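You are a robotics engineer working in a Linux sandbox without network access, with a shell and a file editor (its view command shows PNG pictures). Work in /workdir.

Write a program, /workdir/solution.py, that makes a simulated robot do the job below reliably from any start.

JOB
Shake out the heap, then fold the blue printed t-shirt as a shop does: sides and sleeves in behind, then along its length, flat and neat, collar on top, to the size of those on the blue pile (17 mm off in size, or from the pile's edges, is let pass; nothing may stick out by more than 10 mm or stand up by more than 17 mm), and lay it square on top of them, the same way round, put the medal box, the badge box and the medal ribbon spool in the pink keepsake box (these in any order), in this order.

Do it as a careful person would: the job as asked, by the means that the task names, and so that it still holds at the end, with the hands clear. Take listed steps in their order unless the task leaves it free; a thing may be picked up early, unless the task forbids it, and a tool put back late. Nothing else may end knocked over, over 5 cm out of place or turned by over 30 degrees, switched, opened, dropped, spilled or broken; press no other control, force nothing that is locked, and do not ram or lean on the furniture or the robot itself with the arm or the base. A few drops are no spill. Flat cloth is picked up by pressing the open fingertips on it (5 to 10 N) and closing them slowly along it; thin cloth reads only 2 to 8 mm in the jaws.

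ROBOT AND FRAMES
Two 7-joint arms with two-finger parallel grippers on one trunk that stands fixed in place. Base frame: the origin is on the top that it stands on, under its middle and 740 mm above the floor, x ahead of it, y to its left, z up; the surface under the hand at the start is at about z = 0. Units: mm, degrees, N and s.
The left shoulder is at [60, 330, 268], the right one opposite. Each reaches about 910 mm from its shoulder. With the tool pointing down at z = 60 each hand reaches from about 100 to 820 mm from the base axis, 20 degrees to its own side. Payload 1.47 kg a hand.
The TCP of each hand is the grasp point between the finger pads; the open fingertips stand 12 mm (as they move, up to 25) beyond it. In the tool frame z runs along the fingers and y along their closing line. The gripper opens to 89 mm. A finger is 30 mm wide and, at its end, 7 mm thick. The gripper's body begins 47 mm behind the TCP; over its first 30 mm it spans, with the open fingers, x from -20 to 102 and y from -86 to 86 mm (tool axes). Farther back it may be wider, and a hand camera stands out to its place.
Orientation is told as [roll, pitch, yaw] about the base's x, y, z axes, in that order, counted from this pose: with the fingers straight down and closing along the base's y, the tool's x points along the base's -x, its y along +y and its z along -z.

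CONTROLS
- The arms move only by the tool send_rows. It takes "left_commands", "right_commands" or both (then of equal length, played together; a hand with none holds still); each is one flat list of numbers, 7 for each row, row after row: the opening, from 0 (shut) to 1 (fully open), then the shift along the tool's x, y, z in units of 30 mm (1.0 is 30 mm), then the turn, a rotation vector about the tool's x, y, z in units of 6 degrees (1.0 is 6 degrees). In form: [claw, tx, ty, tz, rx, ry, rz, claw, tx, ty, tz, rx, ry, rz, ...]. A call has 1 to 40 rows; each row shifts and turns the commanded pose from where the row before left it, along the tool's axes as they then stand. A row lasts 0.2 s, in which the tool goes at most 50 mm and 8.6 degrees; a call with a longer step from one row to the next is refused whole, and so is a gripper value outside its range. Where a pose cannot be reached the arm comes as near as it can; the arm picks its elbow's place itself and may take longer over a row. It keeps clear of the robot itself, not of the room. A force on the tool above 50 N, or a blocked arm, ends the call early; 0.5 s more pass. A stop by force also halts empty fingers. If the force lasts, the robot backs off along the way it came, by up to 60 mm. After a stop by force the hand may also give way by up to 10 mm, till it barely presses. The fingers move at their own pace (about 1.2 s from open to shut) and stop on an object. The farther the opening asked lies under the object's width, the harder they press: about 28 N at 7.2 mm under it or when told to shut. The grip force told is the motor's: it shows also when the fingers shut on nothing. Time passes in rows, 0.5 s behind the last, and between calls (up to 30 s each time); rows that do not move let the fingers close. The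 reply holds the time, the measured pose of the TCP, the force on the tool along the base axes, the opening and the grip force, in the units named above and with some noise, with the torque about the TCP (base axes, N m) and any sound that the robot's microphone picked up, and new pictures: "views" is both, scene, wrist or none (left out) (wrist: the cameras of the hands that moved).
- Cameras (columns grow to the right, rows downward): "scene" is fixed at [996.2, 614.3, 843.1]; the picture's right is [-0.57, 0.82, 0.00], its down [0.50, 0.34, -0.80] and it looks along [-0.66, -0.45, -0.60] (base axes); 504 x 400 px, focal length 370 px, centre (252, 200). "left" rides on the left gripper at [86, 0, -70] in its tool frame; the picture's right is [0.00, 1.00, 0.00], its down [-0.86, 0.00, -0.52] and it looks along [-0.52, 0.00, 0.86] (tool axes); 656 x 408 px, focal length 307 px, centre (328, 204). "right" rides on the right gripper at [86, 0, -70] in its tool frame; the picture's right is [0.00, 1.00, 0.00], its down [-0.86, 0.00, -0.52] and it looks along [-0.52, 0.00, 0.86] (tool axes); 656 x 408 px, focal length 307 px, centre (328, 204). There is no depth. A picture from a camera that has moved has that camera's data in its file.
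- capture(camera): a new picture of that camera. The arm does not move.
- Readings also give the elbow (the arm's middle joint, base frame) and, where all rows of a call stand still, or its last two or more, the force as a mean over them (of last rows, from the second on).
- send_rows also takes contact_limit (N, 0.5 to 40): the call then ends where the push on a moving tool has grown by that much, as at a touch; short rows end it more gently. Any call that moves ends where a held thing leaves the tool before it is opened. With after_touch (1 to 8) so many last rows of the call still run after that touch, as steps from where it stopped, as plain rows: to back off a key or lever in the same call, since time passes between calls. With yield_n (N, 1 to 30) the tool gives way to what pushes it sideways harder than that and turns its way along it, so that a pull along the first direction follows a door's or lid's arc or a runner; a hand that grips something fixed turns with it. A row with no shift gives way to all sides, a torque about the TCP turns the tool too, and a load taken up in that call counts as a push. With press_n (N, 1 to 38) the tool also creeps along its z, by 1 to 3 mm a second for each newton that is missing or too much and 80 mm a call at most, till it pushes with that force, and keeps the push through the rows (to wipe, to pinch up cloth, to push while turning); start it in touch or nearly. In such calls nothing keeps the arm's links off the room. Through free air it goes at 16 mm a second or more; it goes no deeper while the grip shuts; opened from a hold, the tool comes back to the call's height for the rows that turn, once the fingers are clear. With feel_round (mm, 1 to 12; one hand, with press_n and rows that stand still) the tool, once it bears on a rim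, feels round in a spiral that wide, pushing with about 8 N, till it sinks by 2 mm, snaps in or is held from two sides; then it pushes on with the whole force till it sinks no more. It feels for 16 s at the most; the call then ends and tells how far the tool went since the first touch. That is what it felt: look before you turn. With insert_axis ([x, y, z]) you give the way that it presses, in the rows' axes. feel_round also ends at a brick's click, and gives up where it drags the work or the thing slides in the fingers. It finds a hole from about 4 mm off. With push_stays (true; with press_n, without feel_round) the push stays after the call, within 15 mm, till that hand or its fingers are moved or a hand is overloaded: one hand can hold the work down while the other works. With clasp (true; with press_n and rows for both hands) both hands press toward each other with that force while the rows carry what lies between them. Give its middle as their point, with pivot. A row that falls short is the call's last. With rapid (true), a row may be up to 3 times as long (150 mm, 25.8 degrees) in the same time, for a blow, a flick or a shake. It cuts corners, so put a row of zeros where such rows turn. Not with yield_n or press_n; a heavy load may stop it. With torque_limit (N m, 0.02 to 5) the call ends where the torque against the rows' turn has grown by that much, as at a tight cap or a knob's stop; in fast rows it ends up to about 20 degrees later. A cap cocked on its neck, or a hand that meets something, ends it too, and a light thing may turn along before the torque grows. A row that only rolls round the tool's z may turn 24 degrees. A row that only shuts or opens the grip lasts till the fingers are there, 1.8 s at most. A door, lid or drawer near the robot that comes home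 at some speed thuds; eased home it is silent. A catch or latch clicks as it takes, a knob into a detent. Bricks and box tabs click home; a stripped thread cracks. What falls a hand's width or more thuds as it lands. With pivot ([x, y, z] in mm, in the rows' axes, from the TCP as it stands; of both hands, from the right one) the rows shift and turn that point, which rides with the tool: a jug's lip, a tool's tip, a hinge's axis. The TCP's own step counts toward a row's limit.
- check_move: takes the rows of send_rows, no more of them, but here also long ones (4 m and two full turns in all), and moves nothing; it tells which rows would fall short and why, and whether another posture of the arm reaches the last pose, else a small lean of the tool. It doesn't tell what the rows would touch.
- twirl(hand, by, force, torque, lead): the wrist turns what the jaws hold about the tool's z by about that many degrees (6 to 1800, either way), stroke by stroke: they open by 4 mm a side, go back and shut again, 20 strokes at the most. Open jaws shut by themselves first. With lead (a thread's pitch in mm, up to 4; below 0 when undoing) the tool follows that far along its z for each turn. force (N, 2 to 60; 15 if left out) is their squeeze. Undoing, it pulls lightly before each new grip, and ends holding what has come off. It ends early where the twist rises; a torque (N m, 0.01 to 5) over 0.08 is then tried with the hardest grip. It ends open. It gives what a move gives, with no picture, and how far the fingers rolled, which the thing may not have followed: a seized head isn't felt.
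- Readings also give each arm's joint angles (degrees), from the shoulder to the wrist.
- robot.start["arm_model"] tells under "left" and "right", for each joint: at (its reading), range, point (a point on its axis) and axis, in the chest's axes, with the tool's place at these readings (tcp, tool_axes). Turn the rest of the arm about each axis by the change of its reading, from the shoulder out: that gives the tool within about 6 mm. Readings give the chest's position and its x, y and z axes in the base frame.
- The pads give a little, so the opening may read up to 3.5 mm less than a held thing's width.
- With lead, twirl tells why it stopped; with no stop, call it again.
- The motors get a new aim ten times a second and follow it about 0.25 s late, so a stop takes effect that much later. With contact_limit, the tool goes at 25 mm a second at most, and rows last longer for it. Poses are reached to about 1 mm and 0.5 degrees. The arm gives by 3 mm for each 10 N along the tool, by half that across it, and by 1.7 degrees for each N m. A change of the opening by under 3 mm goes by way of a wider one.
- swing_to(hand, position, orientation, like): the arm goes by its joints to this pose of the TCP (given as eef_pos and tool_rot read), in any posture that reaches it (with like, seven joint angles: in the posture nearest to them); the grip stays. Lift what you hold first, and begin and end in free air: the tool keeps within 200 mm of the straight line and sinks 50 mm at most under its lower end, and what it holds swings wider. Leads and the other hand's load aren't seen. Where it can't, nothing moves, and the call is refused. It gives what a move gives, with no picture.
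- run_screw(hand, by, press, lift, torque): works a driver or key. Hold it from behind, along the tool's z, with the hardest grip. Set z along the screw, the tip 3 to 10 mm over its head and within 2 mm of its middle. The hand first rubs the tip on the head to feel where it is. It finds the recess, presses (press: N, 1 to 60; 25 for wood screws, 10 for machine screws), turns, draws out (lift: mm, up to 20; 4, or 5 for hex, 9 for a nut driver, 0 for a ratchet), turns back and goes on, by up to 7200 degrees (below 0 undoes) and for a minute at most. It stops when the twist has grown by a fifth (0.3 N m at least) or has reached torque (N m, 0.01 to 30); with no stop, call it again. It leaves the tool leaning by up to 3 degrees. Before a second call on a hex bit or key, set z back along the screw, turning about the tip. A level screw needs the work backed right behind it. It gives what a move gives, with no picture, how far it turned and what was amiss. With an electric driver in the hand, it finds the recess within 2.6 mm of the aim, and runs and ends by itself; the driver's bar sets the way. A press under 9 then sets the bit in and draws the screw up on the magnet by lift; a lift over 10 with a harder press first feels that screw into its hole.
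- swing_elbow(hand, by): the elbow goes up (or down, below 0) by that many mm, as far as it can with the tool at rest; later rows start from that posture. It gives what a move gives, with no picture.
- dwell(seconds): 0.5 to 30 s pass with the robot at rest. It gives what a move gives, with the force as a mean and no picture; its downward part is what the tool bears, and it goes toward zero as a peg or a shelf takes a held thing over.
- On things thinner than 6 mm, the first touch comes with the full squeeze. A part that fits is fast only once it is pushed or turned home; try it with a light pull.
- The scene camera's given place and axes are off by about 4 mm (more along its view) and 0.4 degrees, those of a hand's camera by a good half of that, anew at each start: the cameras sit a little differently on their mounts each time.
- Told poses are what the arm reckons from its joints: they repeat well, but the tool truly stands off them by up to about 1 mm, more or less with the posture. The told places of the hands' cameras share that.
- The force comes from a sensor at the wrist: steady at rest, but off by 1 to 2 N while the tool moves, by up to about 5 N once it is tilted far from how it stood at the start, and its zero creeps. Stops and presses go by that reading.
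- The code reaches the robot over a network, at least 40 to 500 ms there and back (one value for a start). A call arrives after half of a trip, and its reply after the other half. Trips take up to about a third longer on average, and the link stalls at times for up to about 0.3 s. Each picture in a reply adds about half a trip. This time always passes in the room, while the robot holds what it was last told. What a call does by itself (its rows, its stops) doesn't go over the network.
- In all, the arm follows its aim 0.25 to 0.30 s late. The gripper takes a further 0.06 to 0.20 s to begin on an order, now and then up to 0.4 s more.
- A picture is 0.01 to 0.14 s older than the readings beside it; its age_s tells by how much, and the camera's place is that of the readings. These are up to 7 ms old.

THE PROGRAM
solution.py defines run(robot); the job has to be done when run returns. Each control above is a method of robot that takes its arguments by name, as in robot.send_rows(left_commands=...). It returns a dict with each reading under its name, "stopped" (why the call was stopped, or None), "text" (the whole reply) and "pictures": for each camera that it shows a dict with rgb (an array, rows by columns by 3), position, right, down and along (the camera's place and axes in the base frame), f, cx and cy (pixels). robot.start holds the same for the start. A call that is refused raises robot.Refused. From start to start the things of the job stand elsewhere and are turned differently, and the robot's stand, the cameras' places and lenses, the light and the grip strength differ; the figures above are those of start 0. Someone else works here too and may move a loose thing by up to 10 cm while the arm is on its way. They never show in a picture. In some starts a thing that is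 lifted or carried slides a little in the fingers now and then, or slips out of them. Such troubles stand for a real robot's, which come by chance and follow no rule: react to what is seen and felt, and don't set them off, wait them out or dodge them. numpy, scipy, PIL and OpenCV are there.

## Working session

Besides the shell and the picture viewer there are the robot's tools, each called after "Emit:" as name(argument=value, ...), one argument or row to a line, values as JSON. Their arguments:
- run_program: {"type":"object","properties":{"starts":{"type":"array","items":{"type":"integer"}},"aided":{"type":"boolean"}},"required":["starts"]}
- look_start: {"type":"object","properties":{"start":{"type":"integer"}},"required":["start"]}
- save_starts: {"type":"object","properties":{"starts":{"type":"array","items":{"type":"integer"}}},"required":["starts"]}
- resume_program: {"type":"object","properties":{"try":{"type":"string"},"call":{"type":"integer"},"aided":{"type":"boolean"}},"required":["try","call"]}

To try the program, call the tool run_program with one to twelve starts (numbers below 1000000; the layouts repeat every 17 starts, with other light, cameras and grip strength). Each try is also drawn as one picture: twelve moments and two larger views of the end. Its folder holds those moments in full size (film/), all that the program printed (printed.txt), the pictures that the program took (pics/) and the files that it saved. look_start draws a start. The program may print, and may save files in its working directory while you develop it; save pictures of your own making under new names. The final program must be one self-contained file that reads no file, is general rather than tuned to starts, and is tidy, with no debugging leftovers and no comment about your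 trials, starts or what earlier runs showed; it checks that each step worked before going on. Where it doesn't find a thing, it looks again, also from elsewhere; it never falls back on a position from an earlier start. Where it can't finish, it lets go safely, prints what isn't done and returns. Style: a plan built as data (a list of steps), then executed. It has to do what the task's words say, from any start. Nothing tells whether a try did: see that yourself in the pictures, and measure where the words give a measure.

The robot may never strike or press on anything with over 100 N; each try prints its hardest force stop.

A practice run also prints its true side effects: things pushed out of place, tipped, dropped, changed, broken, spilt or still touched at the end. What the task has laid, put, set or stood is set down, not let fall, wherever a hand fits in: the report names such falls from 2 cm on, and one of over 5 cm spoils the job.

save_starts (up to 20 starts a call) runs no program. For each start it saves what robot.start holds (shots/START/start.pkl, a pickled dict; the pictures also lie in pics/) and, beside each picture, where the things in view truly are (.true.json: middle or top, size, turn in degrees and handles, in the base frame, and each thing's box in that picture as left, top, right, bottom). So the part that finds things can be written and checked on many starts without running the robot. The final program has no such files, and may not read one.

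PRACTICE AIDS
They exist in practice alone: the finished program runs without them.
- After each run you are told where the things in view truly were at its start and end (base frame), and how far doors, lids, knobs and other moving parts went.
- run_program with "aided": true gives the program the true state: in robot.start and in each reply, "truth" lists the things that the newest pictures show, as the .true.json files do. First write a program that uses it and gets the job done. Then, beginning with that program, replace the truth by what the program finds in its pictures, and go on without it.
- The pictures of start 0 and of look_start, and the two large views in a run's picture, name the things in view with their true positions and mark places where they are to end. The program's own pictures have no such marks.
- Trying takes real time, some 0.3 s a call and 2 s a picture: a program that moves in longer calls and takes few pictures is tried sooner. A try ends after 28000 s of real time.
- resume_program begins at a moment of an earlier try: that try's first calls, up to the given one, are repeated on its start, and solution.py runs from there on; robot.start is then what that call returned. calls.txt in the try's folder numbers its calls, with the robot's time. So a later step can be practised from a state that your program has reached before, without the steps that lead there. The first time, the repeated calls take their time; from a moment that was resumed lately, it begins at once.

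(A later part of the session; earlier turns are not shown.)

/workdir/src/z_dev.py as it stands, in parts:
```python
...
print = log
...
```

View /workdir/dev/v.png

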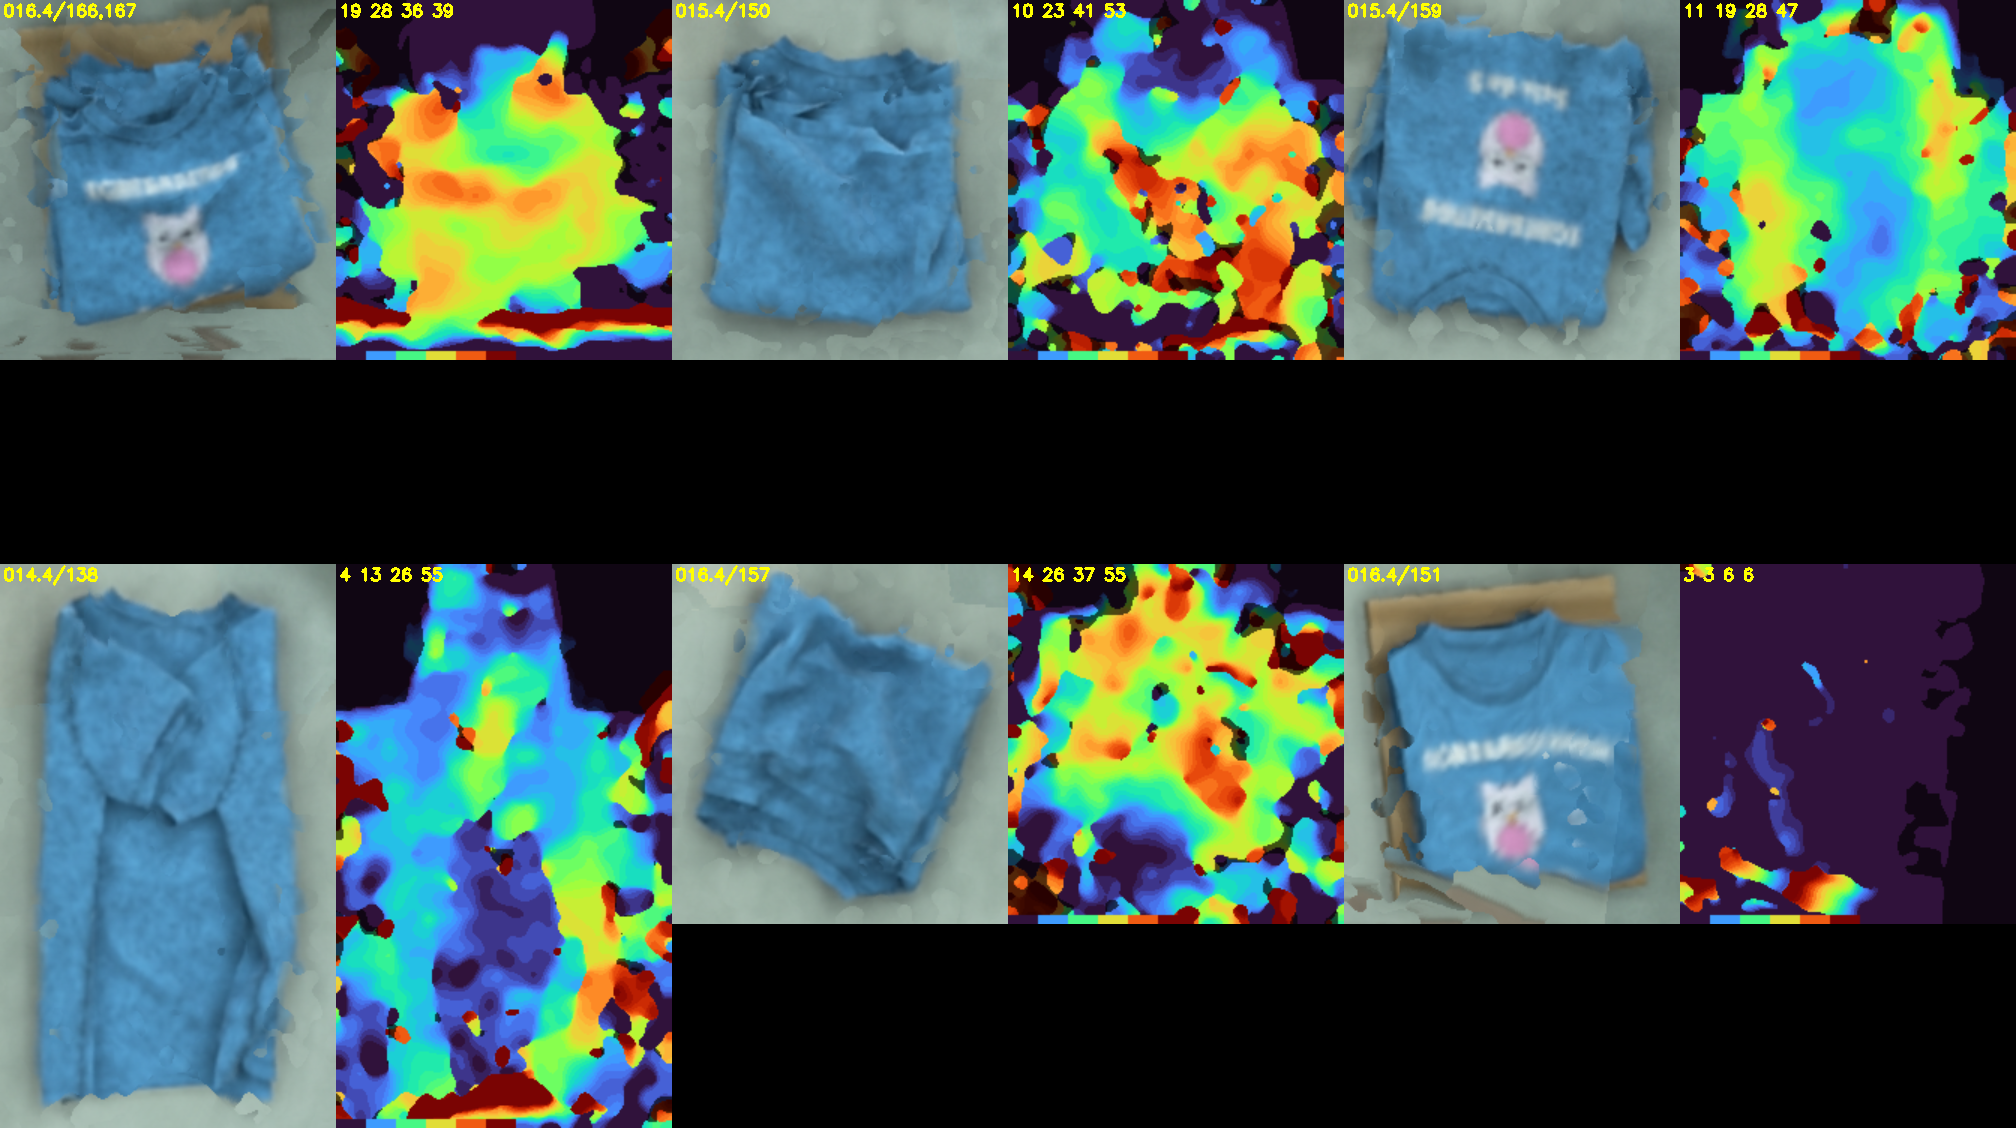

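```bash
cd /workdir && python3 - <<'E'
import json,glob,numpy as np
for n in range(17):
    T={}
    for f in glob.glob(f'/workdir/shots/{n}/pics/000_*.true.json'):
        for t in json.load(open(f))['things']: T[t['name']]=t
    s=f'{n:2d}'
    for k in ('shirt board','pink keepsake box','keepsake board','shirt tub'):
        if k not in T: s+=' -'; continue
        t=T[k]; c=complex(*t['centre'][:2]); w=np.exp(1j*np.radians(t['yaw'])); a,b=t['size'][:2]
        P=c+w*(np.array([1,1,-1,-1])*a+1j*np.array([1,-1,-1,1])*b)/2
        s+=f" |{k.split()[0][:4]} x{P.real.min():.0f}..{P.real.max():.0f} y{P.imag.min():.0f}..{P.imag.max():.0f}"
    print(s)
E
```

```text
 0 |shir x351..635 y350..590 |pink x527..691 y-360..-166 |keep x312..488 y-260..-90 |shir x54..330 y450..664
 1 |shir x386..676 y288..536 - |keep x334..514 y-277..-101 -
 2 |shir x355..647 y316..568 |pink x401..599 y-394..-224 |keep x355..511 y-206..-58 -
 3 - |pink x452..624 y-434..-302 |keep x444..630 y-267..-85 -
 4 |shir x394..674 y300..536 |pink x451..621 y-429..-299 |keep x379..543 y-268..-98 -
 5 |shir x384..654 y363..587 |pink x421..623 y-445..-269 |keep x376..510 y-250..-106 -
 6 - - |keep x349..535 y-256..-68 -
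 7 |shir x346..662 y291..577 |pink x444..616 y-442..-310 |keep x353..517 y-245..-89 -
 8 |shir x340..624 y371..611 |pink x452..644 y-432..-272 |keep x379..535 y-214..-50 -
 9 - |pink x404..588 y-393..-243 |keep x419..607 y-220..-30 -
10 |shir x346..636 y275..523 - |keep x454..622 y-234..-72 -
11 |shir x333..613 y279..515 |pink x416..590 y-443..-307 |keep x295..463 y-267..-93 -
12 - |pink x485..671 y-438..-286 |keep x381..531 y-259..-117 -
13 |shir x366..658 y315..567 |pink x417..625 y-472..-286 |keep x372..554 y-263..-87 -
14 |shir x374..670 y353..609 - |keep x339..523 y-279..-91 -
15 - |pink x461..641 y-464..-320 |keep x347..519 y-276..-98 -
16 |shir x351..677 y266..568 |pink x452..644 y-472..-312 |keep x371..529 y-276..-110 -
```

```bash
cd /workdir && wc -l src/*.py dev/*.py && cat build.sh
```

```text
   275 src/a_rig.py
   142 src/b_see.py
   173 src/c_shirt.py
   215 src/d_job.py
   313 src/e_open.py
   110 src/f_fold.py
   106 src/z_dev.py
   186 dev/base.py
    11 dev/cat.py
    18 dev/e1.py
    37 dev/e2.py
    84 dev/e3.py
   104 dev/e4.py
    21 dev/e5.py
    14 dev/e6.py
     9 dev/e7.py
     7 dev/e8.py
     5 dev/g.py
    35 dev/hm.py
     9 dev/k1.py
    19 dev/k2.py
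    38 dev/kin.py
    13 dev/ld.py
    82 dev/m1.py
    15 dev/m2.py
     9 dev/m3.py
    36 dev/mock.py
    12 dev/mont.py
    24 dev/outl.py
    35 dev/pol.py
     8 dev/raw.py
    10 dev/synth.py
     4 dev/t.py
     5 dev/t1.py
    13 dev/t2.py
    12 dev/tab.py
    10 dev/tops.py
     9 dev/tops2.py
    15 dev/tv.py
    48 dev/x1.py
    14 dev/x2.py
    18 dev/zoom.py
  2323 total
#!/bin/sh
cd /workdir
cat src/a_rig.py src/b_see.py src/c_shirt.py src/d_job.py $(ls src/e_*.py src/f_*.py 2>/dev/null) src/z_dev.py "$@" > solution.py
python3 -m py_compile solution.py
```

```bash
cd /workdir && cat src/a_rig.py src/b_see.py
```

```text
"""Shake out a t-shirt, fold it and lay it on the pile, then put three keepsakes in their box.

Places on the table are complex numbers, x + iy in mm of the base frame. Directions are complex numbers of length 1.
"""
from collections import namedtuple
from itertools import permutations

import cv2
import numpy as np
from scipy import ndimage as ndi
from scipy.optimize import least_squares
from scipy.spatial import cKDTree
from scipy.spatial.transform import Rotation


class Trouble(Exception):
    """A move or a step did not come out as meant."""


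def turn(degrees):
    return np.exp(1j * np.radians(degrees))


def heading(z):
    return np.angle(z, deg=True)


def unit(z):
    return z / (np.abs(z) + 1e-9)


def wrap(angle, period=360.0):
    return (angle + period / 2) % period - period / 2


def xy(z):
    return np.stack([np.real(z), np.imag(z)], -1)


def xyz(z, height):
    return np.stack(np.broadcast_arrays(np.real(z), np.imag(z), height), -1).astype(float)


# ---------------------------------------------------------------- arms

HANDS = ("left", "right")
SIDE = {"left": 1, "right": -1}
OTHER = {"left": "right", "right": "left"}
SHOULDER = {"left": 60 + 330j, "right": 60 - 330j}
SHOULDER_Z = 268.0
FINGER = 25.0                   # from the TCP to the tips of nearly shut fingers
STROKE = 89.0
WRIST_BACK, WRIST_IN, UPPER_ARM, FOREARM = 247.0, 76.0, 297.0, 351.0
NEAREST, FARTHEST = 262.0, 615.0
WRIST_TURN = 160.0
DOWN = np.diag([-1.0, 1.0, -1.0])

Pace = namedtuple("Pace", "mm degrees")
SLOW, STEADY, BRISK, SHAKE = Pace(20, 8), Pace(45, 8), Pace(80, 17), Pace(148, 24)


class Pose(namedtuple("Pose", "at z spin lean gap")):
    """Fingertips at (at, z), the camera on side `spin`, the fingers leaning by `lean` degrees, `gap` mm apart."""

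    def axes(self):
        tilt = Rotation.from_rotvec(np.radians([np.imag(self.lean), -np.real(self.lean), 0]))
        return (tilt * Rotation.from_euler("z", 180 + self.spin, degrees=True)).as_matrix() @ DOWN

    def tcp(self):
        return xyz(self.at, self.z) - FINGER * self.axes()[:, 2]

    def but(self, **changes):
        return self._replace(**changes)

    def toward(self, goal, share):
        return Pose(*(a + (b - a) * share for a, b in zip(self, goal)))


def wrist_place(at, z, lean):
    back, tilt = WRIST_BACK + FINGER, np.radians(np.abs(lean))
    return at - back * np.sin(tilt) * unit(lean), z + back * np.cos(tilt)


def overreach(hand, at, z, lean):
    """By how many mm the wrist would be too far from its shoulder or too near to it."""
    wrist, height = wrist_place(at, z, lean)
    arm, tilt = wrist - SHOULDER[hand], np.radians(np.abs(lean))
    along = np.real(arm * np.conj(unit(lean))) * np.sin(tilt) - (height - SHOULDER_Z) * np.cos(tilt)
    across = np.sqrt(np.maximum(np.abs(arm) ** 2 + (height - SHOULDER_Z) ** 2 - along ** 2, 0))
    return np.maximum(0, np.maximum(np.hypot(along, across - WRIST_IN) - FARTHEST, NEAREST - np.abs(arm)))


def twist(hand, at, spin):
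    return abs(spin - heading(at - SHOULDER[hand]))


def reach(hand, at, z, spin=0.0, gap=0.0, lean=0j):
    """The pose at this place that leans no more, beyond `lean`, than the arm's length asks for."""
    extra = np.concatenate([-np.arange(45.0), np.arange(80.0) * unit(at - SHOULDER[hand])])
    return Pose(at, z, spin, lean + extra[np.argmin(10 * overreach(hand, at, z, lean + extra) + np.abs(extra))], gap)


def moved(hand, pose, by=0j, up=0.0):
    return reach(hand, pose.at + by, pose.z + up, pose.spin, pose.gap, pose.lean)


def stances(hand, at, z, closing, gap, slack=0, pitch=0.0):
    """(cost, pose) for the ways to stand with both fingertips level, closing within `slack` degrees of `closing`."""
    pitches = np.arange(-40.0, 41.0, 2.0)
    found = []
    for off in range(-slack, slack + 1, 15):
        for spin in wrap(heading(closing) + 90 + off, 180) + np.array([-180, 0, 180]):
            costs = 10 * overreach(hand, at, z, pitches * turn(spin)) + np.abs(pitches - pitch)
            k = np.argmin(costs)
            if costs[k] < 60 and twist(hand, at, spin) < WRIST_TURN:
                found.append((costs[k] + 0.7 * abs(off) + 0.02 * abs(spin), Pose(at, z, spin, pitches[k] * turn(spin), gap)))
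    return sorted(found, key=lambda way: way[0])


def hull(hand, pose):
    """Centres and radii of balls that cover an arm."""
    R, tcp, shoulder = pose.axes(), pose.tcp(), xyz(SHOULDER[hand], SHOULDER_Z)
    head = tcp - WRIST_BACK * R[:, 2]
    inward = np.cross(np.cross(R[:, 2], shoulder - head), R[:, 2])
    wrist = head + WRIST_IN * inward / np.linalg.norm(inward)
    span = np.linalg.norm(wrist - shoulder)
    way = (wrist - shoulder) / span
    up = np.cross(np.cross(way, (0, 0, 1)), way)
    along = (UPPER_ARM ** 2 - FOREARM ** 2 + span ** 2) / (2 * span)
    elbow = shoulder + along * way + np.sqrt(max(0, UPPER_ARM ** 2 - along ** 2)) * up / np.linalg.norm(up)
    half = 40 + 0.18 * pose.gap
    rods = [(tcp + R @ (0, -pose.gap / 2, 10), tcp + R @ (0, pose.gap / 2, 10), 18, 2),
            (tcp + R @ (0, -half, -55), tcp + R @ (0, half, -55), 32, 4),
            (tcp + R @ (30, 0, -70), tcp + R @ (78, 0, -70), 32, 3),
            (tcp + R @ (0, 0, -100), tcp + R @ (0, 0, -160), 46, 3),
            (tcp + R @ (0, 0, -190), head, 54, 3), (head, wrist, 48, 3), (wrist, elbow, 32, 12),
            (elbow, shoulder, 40, 6)]
    return (np.vstack([np.linspace(a, b, count) for a, b, _, count in rods]),
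            np.concatenate([[radius] * count for _, _, radius, count in rods]))


def clearance(poses):
    (a, ra), (b, rb) = (hull(hand, poses[hand]) for hand in HANDS)
    return (np.linalg.norm(a[:, None] - b, axis=2) - ra[:, None] - rb).min()


class Arms:
    """Moves the hands through legs. A leg maps a hand to its pose at the leg's end; "rows" gives its least rows."""

    def __init__(self, robot):
        self.robot = robot
        self.reply = robot.start
        self.now = {}
        for hand in HANDS:
            self.now[hand] = self.measured(hand, -170.0 * SIDE[hand], min(STROKE, self.width(hand)))

    def width(self, hand):
        return self.reply[hand + "_gripper_width"]

    def force(self, hand):
        return np.array(self.reply[hand + "_wrist_force"])

    def measured(self, hand, spin_near, gap):
        R = Rotation.from_euler("xyz", self.reply[hand + "_tool_rot"], degrees=True).as_matrix() @ DOWN
        tip = np.array(self.reply[hand + "_eef_pos"]) + FINGER * R[:, 2]
        lean = np.degrees(np.arccos(min(1.0, -R[2, 2]))) * unit(complex(R[0, 2], R[1, 2]))
        spun = Pose(0j, 0.0, 0.0, lean, 0.0).axes().T @ R
        spin = spin_near + wrap(-heading(complex(spun[0, 0], spun[1, 0])) - spin_near)
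        return Pose(complex(*tip[:2]), tip[2], spin, lean, gap)

    def tracks(self, legs, pace):
        tracks = {hand: [self.now[hand]] for hand in HANDS if any(hand in leg for leg in legs)}
        for leg in legs:
            spans = {hand: (track[-1], leg.get(hand, track[-1])) for hand, track in tracks.items()}
            step, rows = leg.get("pace", pace), leg.get("rows", 1)
            for a, b in spans.values():
                rows = max(rows, np.linalg.norm(a.tcp() - b.tcp()) / step.mm,
                           1.03 * np.hypot(a.spin - b.spin, abs(a.lean - b.lean)) / step.degrees)
            rows = int(np.ceil(rows - 1e-6))
            for hand, (a, b) in spans.items():
                tracks[hand] += [a.toward(b, k / rows) for k in range(1, rows + 1)]
        return tracks

    @staticmethod
    def commands(tracks):
        out = {}
        for hand, track in tracks.items():
            rows = []
            for a, b in zip(track, track[1:]):
                R = a.axes()
                rows += [np.clip(b.gap / STROKE, 0, 1), *(R.T @ (b.tcp() - a.tcp()) / 30),
                         *(Rotation.from_matrix(R.T @ b.axes()).as_rotvec(degrees=True) / 6)]
            out[hand + "_commands"] = [float(v) for v in rows]
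        return out

    def apart(self, legs, margin=0.0):
        """Whether the arms keep clear of each other along these legs."""
        tracks = self.tracks([{**leg, "pace": Pace(35, 15)} for leg in legs], None)
        least = min(margin, clearance(self.now) - 2)
        return all(clearance({**self.now, **dict(zip(tracks, poses))}) > least for poses in zip(*tracks.values()))

    def can(self, legs):
        """Whether these legs can be played to their end."""
        if not self.apart(legs, 10.0):
            return False
        tracks = self.tracks([{**leg, "pace": Pace(140, 40), "rows": 1} for leg in legs], None)
        try:
            return "every row is in reach" in self.robot.check_move(**self.commands({h: t[:41] for h, t in tracks.items()}))["text"]
        except self.robot.Refused:
            return False

    def route(self, goal):
        """Legs through free air to the goal: low hands first go up, and the arms keep apart."""
        def raised(z):
            return {hand: moved(hand, self.now[hand], up=max(0.0, z - self.now[hand].z)) for hand in goal}

        def via(place, hands=HANDS):
            return [{hand: reach(hand, place(self.now[hand].at, pose.at, SIDE[hand]), max(pose.z, 150.0), pose.spin, pose.gap)
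                     for hand, pose in goal.items() if hand in hands}]

        def wider(poses):
            return [{hand: moved(hand, poses[hand], 70j * SIDE[hand]) for hand in goal}]

        def out(z):
            return [{hand: moved(hand, pose, 1j * (60 + 200 * SIDE[hand] - pose.at.imag)) for hand, pose in raised(z).items()}]

        low = any(self.now[hand].z < 130 for hand in goal)
        start = [raised(150.0)] * low
        beside = via(lambda a, b, side: complex(b.real, 60 + 230 * side))
        detours = [start, start + wider(raised(150.0)), start + wider(goal), start + wider(raised(150.0)) + wider(goal),
                   start + via(lambda a, b, side: complex(a.real, b.imag)), start + via(lambda a, b, side: complex(b.real, a.imag)),
                   [raised(85.0)] * low + out(85.0), [raised(85.0)] * low + out(85.0) + beside]
        detours += [start + [{hand: goal[hand]}] for hand in goal]
        for margin in (10.0, 0.0):
            for detour in detours:
                if self.apart(detour + [goal], margin):
                    return detour + [goal]
        return start + [goal]

    def move(self, *legs, pace=STEADY, views=None, **options):
        """Plays the legs. Returns whether a contact_limit ended them; any other early end is a Trouble."""
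        if not self.apart(legs):
            raise Trouble("the arms would meet")
        tracks = self.tracks(legs, pace)
        count = len(next(iter(tracks.values()))) - 1
        if any(leg.get("pace", pace).mm > 50 for leg in legs):
            options["rapid"] = True
        for first in range(0, count, 40):
            part = {hand: track[first:first + 41] for hand, track in tracks.items()}
            if views and first + 40 >= count:
                options["views"] = views
            try:
                self.reply = self.robot.send_rows(**self.commands(part), **options)
            except self.robot.Refused as refusal:
                raise Trouble(f"a move was refused: {refusal}")
            stopped = self.reply["stopped"] or ("out of reach" in self.reply["text"] and "a pose was out of reach")
            for hand, track in part.items():
                self.now[hand] = track[-1]
                here = self.reply[hand + "_eef_pos"]
                if stopped or np.linalg.norm(track[-1].tcp() - here) > 25:
                    last = min(track[:0:-1], key=lambda pose: np.linalg.norm(pose.tcp() - here))
                    self.now[hand] = self.measured(hand, last.spin, last.gap)
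            if stopped:
                if "contact_limit" in options and "change" in stopped:
                    return True
                raise Trouble(stopped)
        return False

    def shifted(self, hands, by=0j, up=0.0, **changes):
        return {hand: self.now[hand].but(at=self.now[hand].at + by, z=self.now[hand].z + up, **changes) for hand in hands}

    def pictures(self):
        return [{key: np.asarray(value) for key, value in picture.items()}
                for name, picture in self.reply["pictures"].items() if name in HANDS]


# ---------------------------------------------------------------- seeing

ORIGIN, CELL, CELLS = 0 - 520j, 2.0, (370, 600)
GRID = ORIGIN + CELL * (np.arange(CELLS[0])[:, None] + 1j * np.arange(CELLS[1]))
FINGER_SHADE = np.array([[.38, .15], [.33, .37], [.45, .68], [1.0, .68], [.83, .52], [.74, .47], [.50, .14]])


def project(picture, points):
    offset = points - picture["position"]
    depth = np.maximum(offset @ picture["along"], 1e-6)
    return (picture["cx"] + picture["f"] * (offset @ picture["right"]) / depth
            + 1j * (picture["cy"] + picture["f"] * (offset @ picture["down"]) / depth))


def ground(picture, pixel, height):
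    """Where the ray through a pixel meets the level plane at this height."""
    u, v = (np.real(pixel) - picture["cx"]) / picture["f"], (np.imag(pixel) - picture["cy"]) / picture["f"]
    ray = [picture["along"][k] + u * picture["right"][k] + v * picture["down"][k] for k in range(3)]
    return complex(*picture["position"][:2]) + (ray[0] + 1j * ray[1]) * (height - picture["position"][2]) / np.minimum(ray[2], -1e-6)


def pixels(picture):
    rows, columns = picture["rgb"].shape[:2]
    return np.arange(columns) + 0.5 + 1j * (np.arange(rows)[:, None] + 0.5)


def from_above(picture, image, height):
    pixel = project(picture, xyz(GRID, height)) - (0.5 + 0.5j)
    return cv2.remap(image, pixel.real.astype(np.float32), pixel.imag.astype(np.float32), cv2.INTER_LINEAR)


def cell_of(z):
    index = np.rint((z - ORIGIN) / CELL)
    return np.clip(index.real.astype(int), 0, CELLS[0] - 1), np.clip(index.imag.astype(int), 0, CELLS[1] - 1)


def unshaded(picture):
    """1 where the open fingers leave the view free."""
    free = np.ones(picture["rgb"].shape[:2], np.float32)
    for side in (1, -1):
        cv2.fillPoly(free, [np.int32(FINGER_SHADE * (side, 1) * picture["f"] + (picture["cx"], picture["cy"]))], 0)
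    return free


def balanced(picture):
    """The picture with the grey of the table made neutral and of brightness 1."""
    rgb = cv2.GaussianBlur(picture["rgb"].astype(np.float32), (0, 0), 0.7) + 4
    grey = rgb[(rgb.max(2) < 1.3 * rgb.min(2)) & (rgb.min(2) > 60)]
    return rgb / (np.median(grey, axis=0) if len(grey) else np.float32(140))


COLOURS = {
    "shirt": lambda r, g, b: (b > 1.45 * r) & (g > 1.22 * r) & (b > 1.06 * g) & (g - r > 0.33 * (b - r)) & (b > 0.18),
    "navy": lambda r, g, b: (b > 1.3 * g) & (b > 1.2 * r) & (b > 0.15) & (g - r < 0.33 * (b - r)),
    "yellow": lambda r, g, b: (b < 0.62 * g) & (g > 0.8 * r) & (g > 0.3),
    "pink": lambda r, g, b: (r > 2 * g) & (b > 1.15 * g) & (r > 0.25),
    "wood": lambda r, g, b: (r > 1.12 * g) & (g > 1.14 * b) & (r < 1.8 * g) & (r > 0.4),
    "laden wood": lambda *rgb: COLOURS["wood"](*rgb) | COLOURS["navy"](*rgb) | COLOURS["yellow"](*rgb),
}


def coloured(rgb, colour):
    return COLOURS[colour](*np.moveaxis(rgb, -1, 0))


def blobs(mask, count=3):
    labels, _ = ndi.label(mask)
    sizes = np.bincount(labels.ravel())[1:]
    return [labels == k + 1 for k in np.argsort(-sizes)[:count] if sizes[k] > 25]


class Block(namedtuple("Block", "at way length width foot top")):
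    """An upright box; `way` is the direction of its length."""

    def corners(self):
        return self.at + self.way * (np.array([1, 1, -1, -1]) * self.length + np.array([1j, -1j, -1j, 1j]) * self.width) / 2

    def distance(self, z):
        """How far places lie outside its footprint; below 0 inside."""
        own = (z - self.at) / self.way
        a, b = np.abs(np.real(own)) - self.length / 2, np.abs(np.imag(own)) - self.width / 2
        return np.hypot(np.maximum(a, 0), np.maximum(b, 0)) + np.minimum(np.maximum(a, b), 0)


def fit_block(picture, blob, block, outline=None):
    """The block moved so that its silhouette fits the blob best, and the misfit in mm."""
    ways = turn(np.arange(0, 360, 10))[:, None].conj()
    hull = cv2.convexHull(np.int32(np.argwhere(blob)[:, ::-1]))[:, 0] @ (1, 1j) + (0.5 + 0.5j)
    seen = (hull * ways).real.max(1) + 0.5
    scale = np.linalg.norm(xyz(block.at, block.top) - picture["position"]) / picture["f"]
    own = block.corners() - block.at if outline is None else outline

    def misfit(p):
        corners = block.at + complex(p[0], p[1]) + turn(p[2]) * own
        drawn = project(picture, np.vstack([xyz(corners, block.foot), xyz(corners, block.top)]))
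        return scale * ((drawn * ways).real.max(1) - seen)

    best = min((least_squares(misfit, [1, 1, angle], loss="soft_l1", f_scale=2.0, max_nfev=30)
                for angle in range(30, 180 if outline is None else 360, 60)), key=lambda fit: fit.cost)
    return block._replace(at=block.at + complex(*best.x[:2]), way=turn(best.x[2])), np.abs(best.fun).mean()


def within(z, region):
    low, high = region
    return (z.real > low.real) & (z.real < high.real) & (z.imag > low.imag) & (z.imag < high.imag)


def find_block(picture, colour, shapes, region, floor=lambda at: 0.0, tolerance=5.0, outline=None):
    """The best fitting box of this colour and of one of these (length, width, height) in the region, or None."""
    mask = coloured(balanced(picture), colour) & within(ground(picture, pixels(picture), 20.0), region)
    fits = []
    for blob in blobs(ndi.binary_opening(ndi.binary_fill_holes(ndi.binary_closing(mask, iterations=4)), iterations=2)):
        for rank, (length, width, height) in enumerate(shapes):
            at = ground(picture, pixels(picture)[blob].mean(), height)
            block, misfit = fit_block(picture, blob, Block(at, 1 + 0j, length, width, floor(at), floor(at) + height), outline)
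            fits.append((misfit + 2 * (rank > 0), block))
    fits = [fit for fit in fits if fit[0] < tolerance]
    return min(fits, key=lambda fit: fit[0])[1] if fits else None


def find_disc(picture, diameter, height, region, floor):
    """An upright cylinder with a white top that is brighter all round than what lies beside it, or None."""
    rgb = from_above(picture, balanced(picture), height + 4.0)
    white = np.minimum(rgb[..., 0], 1.15 * rgb.min(2))
    radius = diameter / 2 / CELL
    offsets = np.arange(-16, 17)[:, None] + 1j * np.arange(-16, 17)

    def sector(k, inner, outer):
        part = (np.abs(offsets) >= inner) & (np.abs(offsets) <= outer) & (np.abs(wrap(heading(offsets) - 45 * k)) <= 30)
        return cv2.filter2D(white, -1, np.float32(part / part.sum()))

    inside = np.array([sector(k, 0, radius - 1) for k in range(8)])
    steps = np.array([sector(k, radius - 2.5, radius - 0.5) - sector(k, radius + 0.5, radius + 2.5) for k in range(8)])
    score = (steps.mean(0) - 2 * inside.std(0)) * (inside.min(0) > 0.9) * (steps.min(0) > 0.02) * within(GRID, region)
    if score.max() < 0.1:
        return None
    peak = (score > 0.8 * score.max()) & (np.abs(GRID - GRID.flat[score.argmax()]) < 6)
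    at = np.average(GRID[peak], weights=score[peak] - 0.8 * score.max())
    foot = floor(at)
    return Block(ground(picture, project(picture, xyz(at, height + 4.0)), foot + height), 1 + 0j, diameter, diameter, foot, foot + height)
```

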